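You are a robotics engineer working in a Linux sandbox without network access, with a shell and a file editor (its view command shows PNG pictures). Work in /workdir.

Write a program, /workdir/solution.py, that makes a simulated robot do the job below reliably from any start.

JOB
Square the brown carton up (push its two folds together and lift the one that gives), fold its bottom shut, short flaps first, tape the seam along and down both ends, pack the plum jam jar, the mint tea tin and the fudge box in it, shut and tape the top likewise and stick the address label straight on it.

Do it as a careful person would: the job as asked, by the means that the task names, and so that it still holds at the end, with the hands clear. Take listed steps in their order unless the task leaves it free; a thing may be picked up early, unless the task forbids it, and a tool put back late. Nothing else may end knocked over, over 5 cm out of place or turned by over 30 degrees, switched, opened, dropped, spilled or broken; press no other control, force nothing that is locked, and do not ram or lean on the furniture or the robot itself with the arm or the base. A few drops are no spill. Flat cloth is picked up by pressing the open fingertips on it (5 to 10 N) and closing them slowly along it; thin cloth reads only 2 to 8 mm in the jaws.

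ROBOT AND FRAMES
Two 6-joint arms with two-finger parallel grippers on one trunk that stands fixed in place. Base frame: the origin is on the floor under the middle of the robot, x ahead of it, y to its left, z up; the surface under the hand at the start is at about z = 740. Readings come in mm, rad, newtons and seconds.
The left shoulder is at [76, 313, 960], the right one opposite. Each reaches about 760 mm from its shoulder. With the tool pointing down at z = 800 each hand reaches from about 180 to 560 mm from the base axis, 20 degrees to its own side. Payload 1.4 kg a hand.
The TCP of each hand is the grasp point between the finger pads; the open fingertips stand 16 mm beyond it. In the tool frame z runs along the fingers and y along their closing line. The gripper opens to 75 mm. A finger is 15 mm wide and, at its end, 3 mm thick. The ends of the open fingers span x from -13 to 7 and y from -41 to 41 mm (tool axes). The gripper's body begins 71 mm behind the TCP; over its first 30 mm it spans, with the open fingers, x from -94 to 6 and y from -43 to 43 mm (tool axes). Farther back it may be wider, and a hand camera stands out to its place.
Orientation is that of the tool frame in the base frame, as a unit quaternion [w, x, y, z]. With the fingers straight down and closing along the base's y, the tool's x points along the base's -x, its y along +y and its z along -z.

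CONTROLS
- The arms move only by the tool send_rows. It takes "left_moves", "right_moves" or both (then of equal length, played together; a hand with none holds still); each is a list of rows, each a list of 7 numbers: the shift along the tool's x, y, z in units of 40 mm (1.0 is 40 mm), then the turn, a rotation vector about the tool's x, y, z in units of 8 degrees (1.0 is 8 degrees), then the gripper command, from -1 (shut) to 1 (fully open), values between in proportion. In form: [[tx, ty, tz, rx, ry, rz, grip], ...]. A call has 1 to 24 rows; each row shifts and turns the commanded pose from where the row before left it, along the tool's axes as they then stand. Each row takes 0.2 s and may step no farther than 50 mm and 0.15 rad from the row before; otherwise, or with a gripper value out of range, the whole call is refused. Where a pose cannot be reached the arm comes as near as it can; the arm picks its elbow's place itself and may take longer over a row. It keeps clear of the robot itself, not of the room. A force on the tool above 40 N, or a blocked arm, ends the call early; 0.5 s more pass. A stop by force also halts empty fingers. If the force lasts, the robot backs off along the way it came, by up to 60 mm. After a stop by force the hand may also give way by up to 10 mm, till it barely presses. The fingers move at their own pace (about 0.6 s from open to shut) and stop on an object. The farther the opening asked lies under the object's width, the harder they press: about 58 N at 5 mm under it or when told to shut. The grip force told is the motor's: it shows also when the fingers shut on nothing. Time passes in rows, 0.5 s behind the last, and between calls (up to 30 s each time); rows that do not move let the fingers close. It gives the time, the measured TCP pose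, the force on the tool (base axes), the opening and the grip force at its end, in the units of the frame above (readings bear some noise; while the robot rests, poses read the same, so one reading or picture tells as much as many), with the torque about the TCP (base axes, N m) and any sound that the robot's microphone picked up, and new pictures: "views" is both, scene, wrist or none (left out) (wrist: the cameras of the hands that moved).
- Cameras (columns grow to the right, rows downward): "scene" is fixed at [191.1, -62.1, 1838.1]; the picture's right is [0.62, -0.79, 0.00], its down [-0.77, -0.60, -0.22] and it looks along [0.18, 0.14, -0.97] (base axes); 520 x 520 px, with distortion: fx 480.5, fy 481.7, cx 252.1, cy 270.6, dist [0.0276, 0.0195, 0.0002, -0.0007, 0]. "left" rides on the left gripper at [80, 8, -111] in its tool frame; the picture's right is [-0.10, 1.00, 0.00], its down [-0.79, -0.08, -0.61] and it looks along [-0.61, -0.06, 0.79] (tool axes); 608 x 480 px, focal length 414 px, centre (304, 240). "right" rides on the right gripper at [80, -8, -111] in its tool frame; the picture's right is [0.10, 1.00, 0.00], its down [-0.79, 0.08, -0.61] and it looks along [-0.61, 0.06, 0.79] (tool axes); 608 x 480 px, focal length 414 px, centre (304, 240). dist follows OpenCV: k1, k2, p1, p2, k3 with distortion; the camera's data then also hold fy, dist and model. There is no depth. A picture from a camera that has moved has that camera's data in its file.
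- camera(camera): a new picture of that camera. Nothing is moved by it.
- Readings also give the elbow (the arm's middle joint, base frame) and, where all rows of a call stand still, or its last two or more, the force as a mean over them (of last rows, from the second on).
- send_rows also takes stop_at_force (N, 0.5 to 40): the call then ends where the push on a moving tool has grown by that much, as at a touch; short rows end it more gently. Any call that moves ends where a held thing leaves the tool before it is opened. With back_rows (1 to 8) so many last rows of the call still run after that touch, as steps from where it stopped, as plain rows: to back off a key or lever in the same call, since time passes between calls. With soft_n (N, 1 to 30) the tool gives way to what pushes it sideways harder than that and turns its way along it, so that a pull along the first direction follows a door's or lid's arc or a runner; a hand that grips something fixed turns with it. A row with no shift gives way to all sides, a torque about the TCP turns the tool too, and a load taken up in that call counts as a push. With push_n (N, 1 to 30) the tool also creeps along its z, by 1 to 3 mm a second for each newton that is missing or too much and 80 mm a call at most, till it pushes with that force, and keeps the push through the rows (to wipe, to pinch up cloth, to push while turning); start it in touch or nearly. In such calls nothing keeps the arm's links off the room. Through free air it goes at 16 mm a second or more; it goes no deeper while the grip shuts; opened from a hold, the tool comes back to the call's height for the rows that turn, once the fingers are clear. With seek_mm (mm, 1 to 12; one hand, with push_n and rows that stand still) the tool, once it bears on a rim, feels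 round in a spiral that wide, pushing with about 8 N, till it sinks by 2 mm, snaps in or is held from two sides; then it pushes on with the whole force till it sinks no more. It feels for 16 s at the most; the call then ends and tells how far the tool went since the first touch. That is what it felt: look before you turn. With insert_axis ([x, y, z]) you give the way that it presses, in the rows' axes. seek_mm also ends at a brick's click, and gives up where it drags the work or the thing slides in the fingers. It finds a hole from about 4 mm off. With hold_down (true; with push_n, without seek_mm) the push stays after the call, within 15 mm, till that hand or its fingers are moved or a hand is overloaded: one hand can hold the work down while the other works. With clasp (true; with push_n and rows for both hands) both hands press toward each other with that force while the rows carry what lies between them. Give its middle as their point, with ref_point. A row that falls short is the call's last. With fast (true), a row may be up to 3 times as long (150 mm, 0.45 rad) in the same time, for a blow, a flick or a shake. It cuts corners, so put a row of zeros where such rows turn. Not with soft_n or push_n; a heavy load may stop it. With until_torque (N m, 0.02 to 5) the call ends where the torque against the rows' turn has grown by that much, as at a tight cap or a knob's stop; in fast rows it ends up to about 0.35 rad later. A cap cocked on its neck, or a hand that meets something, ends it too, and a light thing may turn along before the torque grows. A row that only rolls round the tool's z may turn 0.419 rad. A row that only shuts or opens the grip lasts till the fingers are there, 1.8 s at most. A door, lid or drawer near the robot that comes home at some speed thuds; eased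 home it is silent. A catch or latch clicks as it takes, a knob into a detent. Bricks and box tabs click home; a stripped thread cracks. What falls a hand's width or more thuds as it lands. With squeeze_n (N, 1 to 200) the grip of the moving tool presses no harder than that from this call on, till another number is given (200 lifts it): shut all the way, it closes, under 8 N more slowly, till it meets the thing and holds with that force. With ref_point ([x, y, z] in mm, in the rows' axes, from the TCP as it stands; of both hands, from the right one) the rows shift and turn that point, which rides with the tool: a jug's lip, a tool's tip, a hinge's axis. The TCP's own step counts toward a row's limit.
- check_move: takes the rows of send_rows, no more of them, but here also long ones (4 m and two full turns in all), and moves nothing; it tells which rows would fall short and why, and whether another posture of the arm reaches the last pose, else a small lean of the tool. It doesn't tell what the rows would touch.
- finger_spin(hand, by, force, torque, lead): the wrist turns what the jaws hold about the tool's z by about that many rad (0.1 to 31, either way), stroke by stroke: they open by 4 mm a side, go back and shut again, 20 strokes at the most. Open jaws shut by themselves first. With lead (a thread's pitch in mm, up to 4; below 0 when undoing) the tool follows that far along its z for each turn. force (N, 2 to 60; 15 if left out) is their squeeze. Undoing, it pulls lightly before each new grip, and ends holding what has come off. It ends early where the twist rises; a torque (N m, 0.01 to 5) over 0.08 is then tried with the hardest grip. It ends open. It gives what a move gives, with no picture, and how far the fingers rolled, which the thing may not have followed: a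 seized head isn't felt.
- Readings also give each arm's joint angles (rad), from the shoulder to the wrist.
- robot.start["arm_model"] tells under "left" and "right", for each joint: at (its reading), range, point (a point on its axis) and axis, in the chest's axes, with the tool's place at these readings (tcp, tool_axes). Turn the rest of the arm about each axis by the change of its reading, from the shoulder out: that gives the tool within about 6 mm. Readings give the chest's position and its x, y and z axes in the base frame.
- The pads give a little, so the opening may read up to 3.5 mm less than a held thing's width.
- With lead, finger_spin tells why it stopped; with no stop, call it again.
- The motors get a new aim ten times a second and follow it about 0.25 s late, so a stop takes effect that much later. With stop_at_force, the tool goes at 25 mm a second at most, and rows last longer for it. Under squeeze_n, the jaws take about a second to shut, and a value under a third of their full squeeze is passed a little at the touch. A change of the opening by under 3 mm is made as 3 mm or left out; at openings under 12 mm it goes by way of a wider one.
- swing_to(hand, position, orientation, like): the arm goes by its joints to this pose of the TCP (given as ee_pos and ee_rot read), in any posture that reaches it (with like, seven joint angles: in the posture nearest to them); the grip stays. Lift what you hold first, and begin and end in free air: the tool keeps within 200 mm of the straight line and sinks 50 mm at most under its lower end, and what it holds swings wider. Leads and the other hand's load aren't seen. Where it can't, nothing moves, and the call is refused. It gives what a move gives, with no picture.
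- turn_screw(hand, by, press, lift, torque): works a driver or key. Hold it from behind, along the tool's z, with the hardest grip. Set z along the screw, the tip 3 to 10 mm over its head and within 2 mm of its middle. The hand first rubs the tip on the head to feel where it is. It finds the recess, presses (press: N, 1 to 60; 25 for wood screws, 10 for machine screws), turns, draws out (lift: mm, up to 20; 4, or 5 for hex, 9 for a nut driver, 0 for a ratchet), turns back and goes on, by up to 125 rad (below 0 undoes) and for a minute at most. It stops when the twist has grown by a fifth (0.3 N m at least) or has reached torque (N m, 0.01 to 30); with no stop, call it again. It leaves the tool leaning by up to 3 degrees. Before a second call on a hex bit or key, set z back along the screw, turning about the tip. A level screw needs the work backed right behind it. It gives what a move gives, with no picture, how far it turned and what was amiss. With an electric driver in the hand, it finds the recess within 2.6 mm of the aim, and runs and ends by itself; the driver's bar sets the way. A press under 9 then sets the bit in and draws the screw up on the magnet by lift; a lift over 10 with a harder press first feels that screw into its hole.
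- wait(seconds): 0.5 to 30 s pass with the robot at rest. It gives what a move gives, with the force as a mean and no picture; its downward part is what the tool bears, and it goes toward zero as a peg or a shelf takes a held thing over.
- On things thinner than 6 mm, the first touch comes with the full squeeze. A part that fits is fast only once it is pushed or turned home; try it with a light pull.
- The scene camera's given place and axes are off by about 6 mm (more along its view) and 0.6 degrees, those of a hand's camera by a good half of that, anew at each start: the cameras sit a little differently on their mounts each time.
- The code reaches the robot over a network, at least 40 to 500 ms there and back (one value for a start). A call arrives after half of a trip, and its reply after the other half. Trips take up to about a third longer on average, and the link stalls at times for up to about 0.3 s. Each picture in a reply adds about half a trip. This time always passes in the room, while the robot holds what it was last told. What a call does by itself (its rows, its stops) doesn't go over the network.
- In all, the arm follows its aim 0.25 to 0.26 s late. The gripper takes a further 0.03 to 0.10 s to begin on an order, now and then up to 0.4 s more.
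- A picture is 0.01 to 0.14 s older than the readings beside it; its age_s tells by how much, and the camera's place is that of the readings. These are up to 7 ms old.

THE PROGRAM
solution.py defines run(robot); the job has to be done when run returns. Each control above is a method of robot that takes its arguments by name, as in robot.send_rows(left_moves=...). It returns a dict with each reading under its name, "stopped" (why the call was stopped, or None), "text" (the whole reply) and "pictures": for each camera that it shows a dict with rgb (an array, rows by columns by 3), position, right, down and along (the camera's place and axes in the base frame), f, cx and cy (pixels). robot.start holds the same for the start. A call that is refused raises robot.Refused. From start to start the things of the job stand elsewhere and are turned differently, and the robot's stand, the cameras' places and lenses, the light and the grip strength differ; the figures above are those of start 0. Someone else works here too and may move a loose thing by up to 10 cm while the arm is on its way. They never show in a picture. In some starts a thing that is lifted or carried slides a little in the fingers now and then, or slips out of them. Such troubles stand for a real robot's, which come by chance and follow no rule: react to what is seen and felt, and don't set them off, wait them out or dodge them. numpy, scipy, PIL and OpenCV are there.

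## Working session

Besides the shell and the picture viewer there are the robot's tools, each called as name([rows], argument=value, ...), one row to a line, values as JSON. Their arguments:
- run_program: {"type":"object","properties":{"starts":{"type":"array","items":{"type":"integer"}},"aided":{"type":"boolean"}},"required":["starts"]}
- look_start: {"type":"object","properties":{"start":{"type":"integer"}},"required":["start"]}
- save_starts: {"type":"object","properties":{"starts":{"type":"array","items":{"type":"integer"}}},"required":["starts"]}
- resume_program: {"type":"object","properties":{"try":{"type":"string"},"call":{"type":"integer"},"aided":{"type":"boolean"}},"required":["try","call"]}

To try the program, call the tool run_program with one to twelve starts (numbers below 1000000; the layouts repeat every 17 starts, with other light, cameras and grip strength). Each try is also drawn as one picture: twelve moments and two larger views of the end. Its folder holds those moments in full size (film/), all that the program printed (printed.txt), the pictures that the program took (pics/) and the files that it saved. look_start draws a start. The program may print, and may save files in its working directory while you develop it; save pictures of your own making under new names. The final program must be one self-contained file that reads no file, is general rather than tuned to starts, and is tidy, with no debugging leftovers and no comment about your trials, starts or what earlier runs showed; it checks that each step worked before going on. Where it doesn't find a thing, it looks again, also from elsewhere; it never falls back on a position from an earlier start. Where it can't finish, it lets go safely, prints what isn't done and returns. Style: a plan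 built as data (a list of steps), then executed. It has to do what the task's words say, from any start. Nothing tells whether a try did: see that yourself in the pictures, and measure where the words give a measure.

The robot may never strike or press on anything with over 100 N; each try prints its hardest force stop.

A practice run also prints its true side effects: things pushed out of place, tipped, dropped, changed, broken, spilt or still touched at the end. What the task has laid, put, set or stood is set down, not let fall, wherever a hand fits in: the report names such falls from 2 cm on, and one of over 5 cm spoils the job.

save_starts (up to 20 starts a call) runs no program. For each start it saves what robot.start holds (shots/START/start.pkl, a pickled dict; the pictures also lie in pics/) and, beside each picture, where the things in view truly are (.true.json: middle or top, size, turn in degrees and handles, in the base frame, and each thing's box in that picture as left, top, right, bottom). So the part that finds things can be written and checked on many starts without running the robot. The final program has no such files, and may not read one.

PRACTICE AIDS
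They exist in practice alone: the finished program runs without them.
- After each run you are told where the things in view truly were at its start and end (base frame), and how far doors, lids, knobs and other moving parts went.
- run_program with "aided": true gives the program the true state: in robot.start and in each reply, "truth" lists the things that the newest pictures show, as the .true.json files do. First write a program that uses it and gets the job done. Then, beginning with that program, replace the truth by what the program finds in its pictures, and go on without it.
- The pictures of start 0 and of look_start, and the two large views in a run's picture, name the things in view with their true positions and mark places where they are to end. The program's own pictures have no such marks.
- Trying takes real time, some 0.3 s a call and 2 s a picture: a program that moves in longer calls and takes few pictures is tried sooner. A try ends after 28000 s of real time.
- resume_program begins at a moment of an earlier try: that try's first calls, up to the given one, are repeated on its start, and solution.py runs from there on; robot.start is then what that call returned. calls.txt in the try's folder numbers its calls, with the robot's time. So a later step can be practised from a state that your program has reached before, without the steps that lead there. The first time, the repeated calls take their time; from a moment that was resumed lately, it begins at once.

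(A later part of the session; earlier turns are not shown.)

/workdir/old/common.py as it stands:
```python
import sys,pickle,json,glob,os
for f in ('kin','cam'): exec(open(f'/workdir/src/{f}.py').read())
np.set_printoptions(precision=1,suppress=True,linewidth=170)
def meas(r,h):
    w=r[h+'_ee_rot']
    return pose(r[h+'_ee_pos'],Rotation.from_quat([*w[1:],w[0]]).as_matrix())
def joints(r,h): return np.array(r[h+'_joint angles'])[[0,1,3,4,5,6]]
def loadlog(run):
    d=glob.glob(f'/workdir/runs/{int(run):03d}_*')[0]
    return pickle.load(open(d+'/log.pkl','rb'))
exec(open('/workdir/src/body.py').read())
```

```bash
cd /workdir && wc -l src/*.py exp/dev.py exp/aid.py tools/common.py && cat src/find.py src/fit.py src/cam.py
```

```text
   321 src/arm.py
   178 src/body.py
   119 src/calib.py
    58 src/cam.py
    47 src/carton.py
   117 src/find.py
    82 src/fit.py
   180 src/flaps.py
    88 src/gun.py
   216 src/kin.py
    68 src/label.py
   100 src/pack.py
   159 src/square.py
    35 src/survey.py
   100 src/tape.py
   125 src/turn.py
    72 exp/dev.py
    88 exp/aid.py
    64 tools/common.py
  2217 total

# ---------------------------------------------------------------- finding things on the table

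# Colours are told against the table's: log(red / green), log(blue / green), log(green).
GREEN, BROWN, PINK, ORANGE = (0, 0, 0), (0.41, -0.15, -0.1), (0.42, 0.02, -0.3), (0.52, -0.4, -0.15)
YELLOW, GOLD, MINT, BLUE = (0.35, -0.56, 0.05), (0.41, -0.6, -0.15), (-0.19, -0.06, -0.43), (-0.17, 0.49, -0.4)
WHITE, SLATE = (0.18, 0.15, 0.35), (0.15, 0.18, -0.75)
COLOUR_SPREAD = np.float32([0.08, 0.1, 0.33])
CELL = 4.0


def tints(rgb):
    light = np.log(cv2.GaussianBlur(rgb, (3, 3), 0).astype(np.float32) + 4)
    return np.dstack([light[..., 0] - light[..., 1], light[..., 2] - light[..., 1], light[..., 1]])


def table_tint(views):
    """The commonest green of one camera's pictures."""
    pixels = np.vstack([tints(v.rgb)[::4, ::4].reshape(-1, 3) for v in views])
    pixels = pixels[(pixels[:, 0] + 0.4 * pixels[:, 1] < -0.12) & (pixels[:, 1] < -0.04) & (pixels[:, 2] > 3.9)]
    if len(pixels) < 200:
        raise Failed("the table is not in sight")
    tint = np.median(pixels, 0)
    for _ in range(6):
        tint = np.median(pixels[norm((pixels - tint) / COLOUR_SPREAD) < 1.2], 0)
    return tint


def likeness(view, colour):
    off = (tints(view.rgb) - view.tint - np.float32(colour)) / COLOUR_SPREAD
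    return np.exp(-0.5 * np.sum(off * off, -1))


def colour_share(views, colour, points):
    """How well the colour fits at a grid of points, trusting steep looks most."""
    total, weights = 0, 0.03
    for view in views:
        rays = unit(points - view.T[:3, 3])
        weight = view.sample(points, view.mask.astype(np.float32)) * rays[..., 2] ** 2 * (rays @ view.T[:3, 2] > 0.5)
        total, weights = total + weight * view.sample(points, likeness(view, colour)), weights + weight
    return np.float32(total / weights)


class Kind:
    """How a thing looks in its frame on the table: level patches of colour with their weights, its edges, and its bulk."""

    def __init__(self, yaws, patches, edges, solids=(), shape=Box):
        self.yaws, self.patches, self.edges = yaws, patches, np.vstack(edges)
        self.solids, self.shape = solids, shape

    def shapes(self, place):
        return [self.shape(flat(*place, TABLE) @ T, size) for T, size in self.solids]

    def outline(self, places):
        return carried(flat(*places.T, TABLE), self.edges)

    def search(self, views, centre, reach):
        """The place within reach of the centre where the colours fit best, and how well."""
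        size = int(max(norm(polygon[:, :2]).max() for _, polygon, _ in self.patches) / CELL) + 2
        axis = CELL * np.arange(-size - int(reach / CELL), size + int(reach / CELL) + 1)
        ground = np.stack(np.broadcast_arrays(centre[0] + axis[:, None], centre[1] + axis, TABLE), -1)
        layers = {(colour, polygon[0, 2]) for colour, polygon, _ in self.patches}
        shares = {(colour, z): colour_share(views, colour, ground + z * Z) for colour, z in layers}
        found = []
        for yaw in self.yaws:
            score = 0
            for colour, polygon, weight in self.patches:
                corners = (polygon @ rz(yaw).T)[:, 1::-1] / CELL + size
                kernel = cv2.fillPoly(np.zeros((2 * size + 1,) * 2, np.float32), [(corners * 16).astype(np.int32)], 1, shift=4)
                score = score + cv2.filter2D(shares[colour, polygon[0, 2]], -1, weight * kernel / kernel.sum())[size:-size, size:-size]
            i, j = np.unravel_index(score.argmax(), score.shape)
            found.append((vec(*ground[i + size, j + size, :2], yaw), score[i, j]))
        return max(found, key=lambda option: option[1])

    def refine(self, views, place, spread=5.0):
        turn = 0.6 * spread if len(self.yaws) > 1 else 1e-3
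        return fit_outline(views, self.outline, place, (spread, spread, turn), self.shapes, rounds=10, tries=100)


def blot(colour, polygon, rim=1.5):
    """A patch of a colour that does not go on round it."""
    middle = polygon.mean(0)
    return [(colour, polygon, 1 + 1 / (rim**2 - 1)), (colour, middle + rim * (polygon - middle), -1 - 1 / (rim**2 - 1))]


def cuboid(a, b, low, high, centre=(0, 0, 0)):
    foot, top = rectangle(a, b, low) + centre, rectangle(a, b, high) + centre
    return np.vstack([loop(foot), loop(top), np.stack([foot, top], 1)])


def round_kind(colour, width, height):
    top = circle(width / 2, height + 4)
    return Kind((0,), blot(colour, top, 1.7), [loop(top)], [(pose((height / 2 + 4) * Z), (width, width, height))], Cylinder)


TABLE_OUTLINE = np.array([(-400, 210, 0), (-170, 610, 0), (400, 610, 0), (400, -610, 0), (-400, -610, 0)], float)
LEAFLET_FACE = pose((67, 0, 132), ry(27))
HANDLE, HUB, TAPE_ROLL = rectangle(128, 23, 13) + 5 * X, circle(37.6, 25) + ROLL, circle(54.5, 25, 26) + ROLL
FLAT_CARTON = rectangle(2 * FLAP_END, LONG + SHORT + 2 * BOARD, 10) - SHORT / 2 * Y
KINDS = {
    "table": Kind(range(-60, 61, 3), [(GREEN, TABLE_OUTLINE, 5), (GREEN, TABLE_OUTLINE * vec(1.2, 1.15, 1), -5)],
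                  [loop(TABLE_OUTLINE)[[0, 1, 4]]]),
    "leaflet": Kind(range(-75, 46, 3), [(WHITE, rectangle(30, 420, 15) + 18 * X, 1), (WHITE, rectangle(30, 420, 240) + 110 * X, 1),
                                        (WHITE, rectangle(40, 420, 15) - 20 * X, -1), (GREEN, rectangle(40, 420, 0) - 25 * X, 0.5)]
                    + [(WHITE, rectangle(30, 40, 15) + (18, y, 0), -0.4) for y in (-235, 235)],
                    [loop(apply(LEAFLET_FACE @ turned(ry(90)), rectangle(297, 420)))], [(LEAFLET_FACE @ pose(42 * X), (80, 420, 297))]),
    "tray": Kind(range(-90, 90, 6), blot(PINK, rectangle(200, 170, 8), 1.3), [loop(rectangle(198, 168, 12))],
                 [(pose(6 * Z), (200, 170, 12))]),
    "label": Kind(range(-75, 46, 5), blot(WHITE, rectangle(114, 76, 75) + 57 * X, 1.35) + [(SLATE, rectangle(120, 120, 75) + 84 * X, 1)],
                  [loop(rectangle(114, 76, 75) + 57 * X)]),
    "gun": Kind(range(-90, 135, 5), [(BLUE, HANDLE, 0.6), (BLUE, HUB, 0.6), (BLUE, TAPE_ROLL, -0.3), (ORANGE, TAPE_ROLL, 0.4)],
                [loop(HANDLE), loop(HUB), loop(TAPE_ROLL), loop(circle(12, 25, 10) + ROLLER)]),
    "carton": Kind(range(-75, 46, 3), blot(BROWN, FLAT_CARTON, 1.25), [loop(FLAT_CARTON)]),
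    "fudge box": Kind(range(-90, 90, 6), blot(YELLOW, rectangle(100, 45, 44)), [cuboid(100, 45, 4, 44)], [(pose(24 * Z), (100, 45, 40))]),
    "plum jam jar": round_kind(GOLD, 54, 68),
    "mint tea tin": round_kind(MINT, 51, 70),
}

# ---------------------------------------------------------------- fitting outlines to pictures

def edge_map(view):
    """For each pixel, the strength and (doubled) direction of the edge there."""
    lab = cv2.cvtColor(view.rgb.astype(np.float32) / 255, cv2.COLOR_RGB2LAB)
    lab = cv2.GaussianBlur(lab, (0, 0), 0.9)
    gx, gy = (cv2.Sobel(lab, -1, *d) / 8 for d in ((1, 0), (0, 1)))
    power = np.sum(gx * gx + gy * gy, -1)
    floor = (0.4 + 2 * np.median(np.sqrt(power))) ** 2
    turn = np.dstack([np.sum(gx * gx - gy * gy, -1), 2 * np.sum(gx * gy, -1)])
    edges = turn / (power + floor + 0.45 * np.sqrt(power * floor) + 1e-6)[..., None]
    ridge = np.sqrt(power / cv2.dilate(power + 1e-6, np.ones((5, 5))))
    return edges * (ridge * view.mask)[..., None]


def loop(points):
    """The segments of a closed line."""
    points = np.asarray(points, float)
    return np.stack([points, np.roll(points, -1, -2)], -2)


def rectangle(a, b, z=0.0):
    return np.array([(-a / 2, -b / 2, z), (a / 2, -b / 2, z), (a / 2, b / 2, z), (-a / 2, b / 2, z)])


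def circle(radius, z=0.0, n=20):
    a = np.arange(n) * 360 / n
    return np.c_[radius * cos(a), radius * sin(a), np.full(n, z)]


def carried(T, points):
    """Points of a frame, for one pose or many."""
    points = np.asarray(points, float)
    moved = points.reshape(-1, 3) @ np.swapaxes(T[..., :3, :3], -1, -2) + T[..., None, :3, 3]
    return moved.reshape(T.shape[:-2] + points.shape)


def in_sight(view, points, covers):
    px = view.project(points).round().astype(int)
    h, w = view.rgb.shape[:2]
    seen = (apply(inv(view.T), points)[:, 2] > 40) & (px.min(1) > 2) & (px[:, 0] < w - 3) & (px[:, 1] < h - 3)
    seen[seen] = view.mask[px[seen, 1], px[seen, 0]] > 0
    for shape in covers:
        seen &= ~shape.hides(points, view.T[:3, 3])
    return seen


def fit_outline(views, outline, guess, spread, covers=lambda x: (), rounds=14, tries=250):
    """The parameters for which outline's segments lie best on the pictures' edges, and how well (0 to 1)."""
    rng, mean, cov = np.random.default_rng(1), np.array(guess, float), np.diag(np.square(spread))
    first = outline(mean[None])[0]
    count = (norm(first[:, 1] - first[:, 0]) / 7).astype(int) + 1
    which = np.repeat(np.arange(len(count)), count)
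    along = np.concatenate([(np.arange(n) + 0.5) / n for n in count])[:, None]
    maps = [edge_map(v) for v in views]
    for n in range(rounds + 1):
        x = rng.multivariate_normal(mean, cov, tries * (4 if n == 0 else 1)) if n < rounds else mean[None]
        x[0] = mean
        ends = outline(x)[:, which]
        points = ends[..., 0, :] * (1 - along) + ends[..., 1, :] * along
        tangents = unit(ends[0, :, 1] - ends[0, :, 0])
        score, total, hiding = np.zeros(len(x)), 0, covers(mean)
        for view, edges in zip(views, maps):
            seen = in_sight(view, points[0], hiding)
            if seen.sum() < 3:
                continue
            px = view.project(points[:, seen]).astype(np.float32)
            d = view.project(points[0, seen] + tangents[seen]) - px[0]
            blur = np.clip(0.3 * np.median(px.std(0)), 0.6, 6.0)
            found = cv2.remap(cv2.GaussianBlur(edges, (0, 0), blur), px[..., 0], px[..., 1], cv2.INTER_LINEAR)
            normal = np.c_[d[:, 1] ** 2 - d[:, 0] ** 2, -2 * d[:, 0] * d[:, 1]] / (np.sum(d * d, 1)[:, None] + 1e-9)
            score += np.sum(found * normal, (1, 2))
            total += seen.sum()
        if total < 10:
            return mean, 0.0
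        score = score / total - 0.002 * np.sum(((x - guess) / spread) ** 2, 1) * (n < rounds)
        if n < rounds:
            best = x[np.argsort(-score)[:tries // 10]]
            cov = 0.75 * (best - best.mean(0)).T @ (best - best.mean(0)) / len(best) + 0.25 * cov
            mean = best.mean(0)
    return mean, score[0]

# ---------------------------------------------------------------- cameras


JAW_OUTLINE = ((8, 18, 3), (-12, 18, 3), (8, -52, 24), (-96, -52, 24))


class View:
    """One picture with the camera that took it."""

    def __init__(self, pic):
        self.rgb = np.asarray(pic["rgb"])
        self.K = np.array([[pic["f"], 0, pic["cx"]], [0, pic.get("fy", pic["f"]), pic["cy"]], [0, 0, 1.0]])
        self.dist = np.array(pic.get("dist", np.zeros(5)), float)
        u, _, vt = np.linalg.svd(np.column_stack([pic["right"], pic["down"], pic["along"]]))
        self.T = pose(pic["position"], u @ vt)
        self.hand = self.tint = None
        self.mask = np.ones(self.rgb.shape[:2], np.uint8)  # 0 where the robot is in the way

    def mask_points(self, points):
        cv2.fillConvexPoly(self.mask, cv2.convexHull(self.project(points).astype(np.int32)), 0)

    def mask_jaws(self, opening, pad=4.0):
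        for s in (1, -1):
            corners = [(x, s * (opening / 2 + y), z) for x, z, thick in JAW_OUTLINE for y in (-pad, thick + pad)]
            self.mask_points(apply(self.T @ inv(self.held), corners) - pad * self.T[:3, 1])
        self.mask[-105:] = 0

    def mask_balls(self, balls):
        for ball, (x, y, depth) in zip(balls, apply(inv(self.T), balls[:, :3])):
            if depth > 0.6 * np.hypot(x, y):
                radius = self.K[0, 0] * (ball[3] + 5) * norm(vec(x, y, depth)) / depth**2
                cv2.circle(self.mask, self.project(ball[:3]).astype(int).tolist(), int(radius), 0, -1)

    def project(self, pts):
        c = apply(inv(self.T), pts)
        z = np.maximum(c[..., 2], 1.0)
        x, y = c[..., 0] / z, c[..., 1] / z
        k1, k2, p1, p2, k3 = self.dist
        r2 = np.minimum(x * x + y * y, 1.5)
        g = 1 + r2 * (k1 + r2 * (k2 + r2 * k3))
        xd = x * g + 2 * p1 * x * y + p2 * (r2 + 2 * x * x)
        yd = y * g + p1 * (r2 + 2 * y * y) + 2 * p2 * x * y
        return np.stack([self.K[0, 0] * xd + self.K[0, 2] - 0.5, self.K[1, 1] * yd + self.K[1, 2] - 0.5], -1)

    def rays(self, px):
        px = np.asarray(px, float)
        n = cv2.undistortPoints((px + 0.5).reshape(-1, 1, 2), self.K, self.dist).reshape(px.shape)
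        return np.concatenate([n, np.ones(px.shape[:-1] + (1,))], -1) @ self.T[:3, :3].T

    def on_level(self, px, z):
        d = self.rays(px)
        return self.T[:3, 3] + d * ((z - self.T[2, 3]) / d[..., 2])[..., None]

    def sample(self, pts, img=None, border=0):
        px = self.project(pts).astype(np.float32)
        return cv2.remap(self.rgb if img is None else img, px[..., 0], px[..., 1], cv2.INTER_LINEAR,
                         borderValue=border)
```

```bash
cd /workdir && cat /tmp/a.py; cat tools/common.py; cat src/survey.py src/calib.py
```

```text
exec(open('/workdir/tools/common.py').read())
for s in map(int,sys.argv[1:]):
    d=survey85(s); P=true_places(d['t0']); V=d['views']+[d['scene']]; o=f'{s}'; t0=time.time()
    for n,k in KINDS.items():
        p,sc=k.search(V,(600,-100),400 if n=='table' else 650); r,q=k.refine(d['views'],p,8)
        e=r-P.get(n,0); e[2]=wrap(e[2],180)*(len(k.yaws)>1)
        o+=' |%s %.2f %.2f %s'%(n.split()[-1][:3],sc,q,' '.join('%.0f'%x if n not in P else '%.1f'%x for x in e))
    print(o,'%.0fs'%(time.time()-t0))
import sys,pickle,json,glob,os,time
_src=''.join(open('/workdir/'+f).read() for f in open('/workdir/src/ORDER').read().split())
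exec(_src)
np.set_printoptions(precision=1,suppress=True,linewidth=170)
def meas(r,h):
    w=r[h+'_ee_rot']
    return pose(r[h+'_ee_pos'],Rotation.from_quat([*w[1:],w[0]]).as_matrix())
def joints(r,h): return np.array(r[h+'_joint angles'])[[0,1,3,4,5,6]]
def rundir(run):
    run=str(run); n,_,s=run.partition('_')
    return glob.glob(f'/workdir/runs/{int(n):03d}_'+(f'start{s}' if s else '*'))[0]
def loadlog(run): return pickle.load(open(rundir(run)+'/log.pkl','rb'))
def _cls(n): return globals()[n]
class _U(pickle.Unpickler):
    def persistent_load(s,p): return _cls
def load_state(run,name):
    d=_U(open(rundir(run)+f'/state_{name}.pkl','rb')).load()[1]
    BASE_SHIFT.update(d.get('_base',{h:np.zeros(3) for h in HANDS}))
    for v in d.get('views',[]):
        if not hasattr(v,'held'): v.held=inv(fk(v.hand,v.reading))@v.told; v.covers=[]
    return d
TRUTH=pickle.load(open('/workdir/tools/truth.pkl','rb'))
def offline(run,name):
    job=Body.__new__(Body); job.__dict__.update(load_state(run,name)); job.worth=0
    for a in job.arms.values(): a.__dict__.setdefault('weight',UNLOADED); a.__dict__.setdefault('holds',False)
    job.table=np.array([(265,-700),(265,190),(500,600),(1000,600),(1000,-700)],'f4')
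    return job

def pic_view(job,path):
    from PIL import Image
    j=json.load(open(path[:-4]+'.json')); j['rgb']=np.array(Image.open(path).convert('RGB')); v=View(j); h=path[:-4].split('_')[-1]
    if h=='scene': return v
    a=job.arms[h]; v.hand=h; v.held=[w.held for w in job.views if w.hand==h][0]; v.opening=OPEN
    v.reading=ik(h,shifted(v.T@inv(v.held),BASE_SHIFT[h])); v.T=fk(h,v.reading+a.offset)@v.held@a.mount
    return v
def draw(im,v,segs,col=(255,0,0),S=1):
    for a,b in np.reshape(segs,(-1,2,3)):
        P=np.linspace(a,b,6); ok=apply(inv(v.T),P)[:,2]>20
        if ok.sum()>1: cv2.polylines(im,[(((v.project(P[ok])+.5)*S-.5)*16).astype(np.int32)],False,col,1,cv2.LINE_AA,4)
    return im
def box_edges(b):
    c=apply(b.T,grid((-1,1),(-1,1),(-1,1)).T*b.half)
    return np.array([(c[i],c[j]) for i in range(8) for j in range(i) if bin(i^j).count('1')==1])
def true_base(t):
    """place (x,y,yaw) of the flat carton's lower wall"""
    W={'brown carton':(0,0),'brown carton back wall':(0,-150),'brown carton left wall':(0,35),'brown carton right wall':(0,-185)}
    yaw=t['brown carton inside']['yaw']+90; n=[k for k in W if k in t][0]
    return vec(*(np.array(t[n]['centre'][:2])-rz(yaw)[:2,:2]@W[n]),yaw)
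def survey85(s):
    d=load_state(f'85_{s}','survey')
    for v in d['views']+[d['scene']]:
        v.mask=np.ones(v.rgb.shape[:2],np.uint8)
        if v.hand: v.mask_jaws(v.opening); v.mask_balls(v.covers[0].balls)
        else: v.mask_points(apply(CHEST.T,LATTICE*CHEST.half)); v.mask_balls(np.vstack(d['parked']))
    for h in ('left','right',None):
        W=[v for v in d['views']+[d['scene']] if v.hand==h]; t=table_tint(W)
        for v in W: v.tint=t
    return d
def true_places(t):
    P={n:vec(*t[n]['centre'][:2],t[n]['yaw']) for n in ('fudge box','plum jam jar','mint tea tin')}
    P['tray']=vec(*t['gift tray']['centre'][:2],t['gift tray']['yaw']); P['carton']=true_base(t)
    e=t['address label']; P['label']=vec(*apply(flat(*e['centre'][:2],e['yaw']+90),-57*X)[:2],e['yaw']+90)
    e=t['blue tape gun']; P['gun']=vec(*e['handles'][0][:2],e['yaw'])
    return P

# ---------------------------------------------------------------- first look round

UNEXPLORED = [standing(flat(500, 0), (2000, 2000, 85)), standing(flat(800, 0), (420, 900, 275)),
              standing(flat(420, -630, -45), (230, 520, 275))]
SURVEY = [  # hand, target, distance, yaw, dip, roll
    ("left", (510, 370, 770), 380, 10, 55, 0),
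    ("left", (520, 330, 770), 380, 40, 50, -60),
    ("left", (690, 100, 820), 430, -15, 25, 45),
    ("left", (700, 0, 850), 400, -45, 25, -50),
    ("left", (700, 0, 830), 480, -10, 40, 0),
    ("left", (430, 50, 745), 430, -40, 55, 0),
    ("left", (450, 50, 745), 400, -80, 50, 30),
    ("left", (520, -150, 780), 450, -35, 35, -60),
    ("left", (700, -50, 850), 480, -30, 10, 70),
    ("left", (540, 330, 770), 360, -20, 50, 50),
    ("right", (420, -480, 760), 400, -25, 55, 0),
    ("right", (480, -330, 780), 370, -30, 50, 50),
    ("right", (500, -290, 790), 350, 20, 55, -50),
    ("right", (690, -100, 820), 430, 15, 25, -45),
    ("right", (700, 0, 850), 400, 45, 25, 50),
    ("right", (700, 0, 830), 480, 10, 40, 0),
    ("right", (430, 0, 745), 430, 40, 55, 0),
    ("right", (450, 0, 745), 400, 80, 50, -30),
    ("right", (700, 50, 850), 480, 30, 10, -70),
    ("right", (470, -400, 770), 380, 0, 45, 0),
]


def survey(job):
    job.things["unexplored"] = UNEXPLORED
    for hand in HANDS:
        job.swing(hand, job.arms[hand].q)
    job.views = [job.look_at(hand, vec(*target), *how) for hand, target, *how in SURVEY]
    job.points = calibrate(job.views, job.arms)

# ---------------------------------------------------------------- self-calibration

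SEEN_TIPS = np.array([[6.0, -39.4, 16.0], [6.0, 39.6, 16.0]])
DOUBT = [0.6, 0.5, 0.5, 3, 3, 3, 3, 3, 4, 0.3, 0.3, 0.3, 3, 3, 4]  # joints, camera place and turn, arm's place
PLAY = 0.13


def feature_tracks(views):
    """Rows of (point, view, column, row) for spots that show in several pictures."""
    sift, found = cv2.SIFT_create(1800, contrastThreshold=0.015), []
    for view in views:
        keys, d = sift.detectAndCompute(cv2.cvtColor(view.rgb, cv2.COLOR_RGB2GRAY), view.mask)
        d = np.zeros((0, 128), np.float32) if d is None else d
        found.append((np.reshape([k.pt for k in keys], (-1, 2)) - 0.25, np.sqrt(d / d.sum(1, keepdims=True))))
    parent = {}

    def root(a):
        while parent.setdefault(a, a) != a:
            a = parent[a]
        return a

    for i, j in itertools.combinations(range(len(views)), 2):
        if min(len(found[i][0]), len(found[j][0])) < 12:
            continue
        ra, rb = unit(views[i].rays(found[i][0])), unit(views[j].rays(found[j][0]))
        planes = unit(np.cross(ra, views[j].T[:3, 3] - views[i].T[:3, 3]))
        d = np.where(np.abs(planes @ rb.T) < 0.14, 1 - found[i][1] @ found[j][1].T, 1.0)
        best, two = d.argmin(1), np.partition(d, 1, axis=1)
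        a = np.nonzero((two[:, 0] < 0.62 * two[:, 1]) & (d.argmin(0)[best] == np.arange(len(d))))[0]
        if len(a) < 12:
            continue
        _, fits = cv2.findEssentialMat(found[i][0][a], found[j][0][best[a]], views[i].K, cv2.RANSAC, 0.999, 0.8)
        if fits is not None and fits.sum() >= max(12, 0.3 * len(a)):
            for k in a[fits.ravel() > 0]:
                parent[root((i, k))] = root((j, best[k]))
    groups = {}
    for a in list(parent):
        groups.setdefault(root(a), []).append(a)
    used, rows = np.zeros(len(views)), []
    for n, group in enumerate(sorted(groups.values(), key=len, reverse=True)):
        among = [i for i, _ in group]
        if len(set(among)) == len(among) and used[among].min() < 120:
            used[among] += 1
            rows += [(n, i, *found[i][0][k]) for i, k in group]
    return np.reshape(rows, (-1, 4))


def triangulate(cameras, point, view, rays):
    """The points, and by how much (rad) each ray misses its point."""
    R, origin = cameras[view, :3, :3], cameras[view, :3, 3]
    d = unit(np.einsum("nij,nj->ni", R, rays))
    across = np.eye(3) - d[:, :, None] * d[:, None, :]
    A, b = np.zeros((point.max() + 1, 3, 3)), np.zeros((point.max() + 1, 3))
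    np.add.at(A, point, across)
    np.add.at(b, point, np.einsum("nij,nj->ni", across, origin))
    P = np.linalg.solve(A + 1e-9 * np.eye(3), b[..., None])[..., 0]
    c = np.einsum("nji,nj->ni", R, P[point] - origin)
    return P, c[:, :2] / np.maximum(c[:, 2:], 50) - rays[:, :2]


def fingertip_pixels(views):
    """Where the open fingers end: they are dark in every picture, the background is not."""
    bright = np.sort([v.rgb.max(2) for v in views], 0)[-2].astype(np.float32)
    bright, tips = cv2.GaussianBlur(bright, (0, 0), 0.7), []
    for u, v in views[0].project(apply(views[0].T @ inv(views[0].held), SEEN_TIPS)).astype(int):
        patch = cv2.resize(bright[v - 40:v + 45, u - 45:u + 45], None, fx=4, fy=4)
        dark = patch < (np.percentile(patch, 3) + np.median(patch[:120])) / 2 + 5
        _, labels = cv2.connectedComponents(dark.astype(np.uint8))
        rows, cols = np.nonzero(labels == np.bincount(labels[-1][dark[-1]], minlength=1).argmax())
        end = rows < rows.min() + 8
        tips.append((u - 45 + (cols[end].mean() - 1.5) / 4, v - 40 + (rows.min() - 1.5) / 4))
    return np.array(tips)


def calibrate(views, arms):
    """Fit each arm's offsets so that all pictures agree; gives the points that they share."""
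    tracks = feature_tracks(views)
    if len(tracks) < 300:
        raise Failed("the pictures share too little to calibrate the arms")
    side = np.array([HANDS.index(v.hand) for v in views])
    readings, held, K = np.array([v.reading for v in views]), np.array([v.held for v in views]), views[0].K
    point, view = np.unique(tracks[:, 0], return_inverse=True)[1], tracks[:, 1].astype(int)
    rays = np.c_[(tracks[:, 2:] + 0.5 - K[:2, 2]) / K[0, 0], np.ones(len(tracks))]
    tips = [(fingertip_pixels([v for v in views if v.hand == h]) + 0.5 - K[:2, 2]) / K[0, 0] for h in HANDS]
    rest = [ik(h, pose(arm_base(h) + vec(300, 0, -50), FINGERS_DOWN)) for h in HANDS]
    spread = np.r_[DOUBT, DOUBT, np.full(6 * len(views), PLAY)]

    def unpack(x):
        own, play = (x * spread)[:30].reshape(2, 15), (x * spread)[30:].reshape(-1, 6)
        offsets, mounts = np.radians(own[:, :6]), pose(own[:, 6:9], from_rotvec(own[:, 9:12]))
        shifts = own[:, 12:] + [(fk(h, q) - fk(h, q + o))[:3, 3] + 3 * Z for h, q, o in zip(HANDS, rest, offsets)]
        q = readings + offsets[side] + np.radians(play)
        tools = [shifted(fk(h, q), shift - BASE_SHIFT[h]) for h, shift in zip(HANDS, shifts)]
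        return offsets, mounts, shifts, np.where(side[:, None, None], tools[1], tools[0]) @ held @ mounts[side]

    def misses(x):
        _, mounts, _, cameras = unpack(x)
        P, miss = triangulate(cameras, point, view, rays)
        seen = [apply(inv(held[side == k][0] @ mounts[k]), SEEN_TIPS) for k in (0, 1)]
        fingers = np.vstack([c[:, :2] / c[:, 2:] - t for c, t in zip(seen, tips)])
        return np.r_[miss.ravel() / 0.0012, fingers.ravel() / 0.003], P, miss

    x = np.zeros(len(spread))
    for n, scale in enumerate((20, 10, 6, 4, 3, 2, 2, 2)):
        free = np.eye(len(x))[:30 if n < 4 else None]
        e = misses(x)[0]
        w = 1 / np.sqrt(1 + (e / scale) ** 2)
        J = np.array([(misses(x + 1e-3 * d)[0] - e) * w for d in free]) / 1e-3
        x = x - np.linalg.solve(J @ J.T + np.eye(len(free)), J @ (e * w) + free @ x) @ free
    _, P, miss = misses(x)
    if np.median(norm(miss)) > 0.002:
        raise Failed("the arms' pictures do not agree")
    offsets, mounts, shifts, cameras = unpack(x)
    for k, h in enumerate(HANDS):
        arms[h].recalibrate(offsets[k], mounts[k], shifts[k])
    for v, T in zip(views, cameras):
        v.T = T
    return P[np.bincount(point, norm(miss)) / np.bincount(point) < 0.002]
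```

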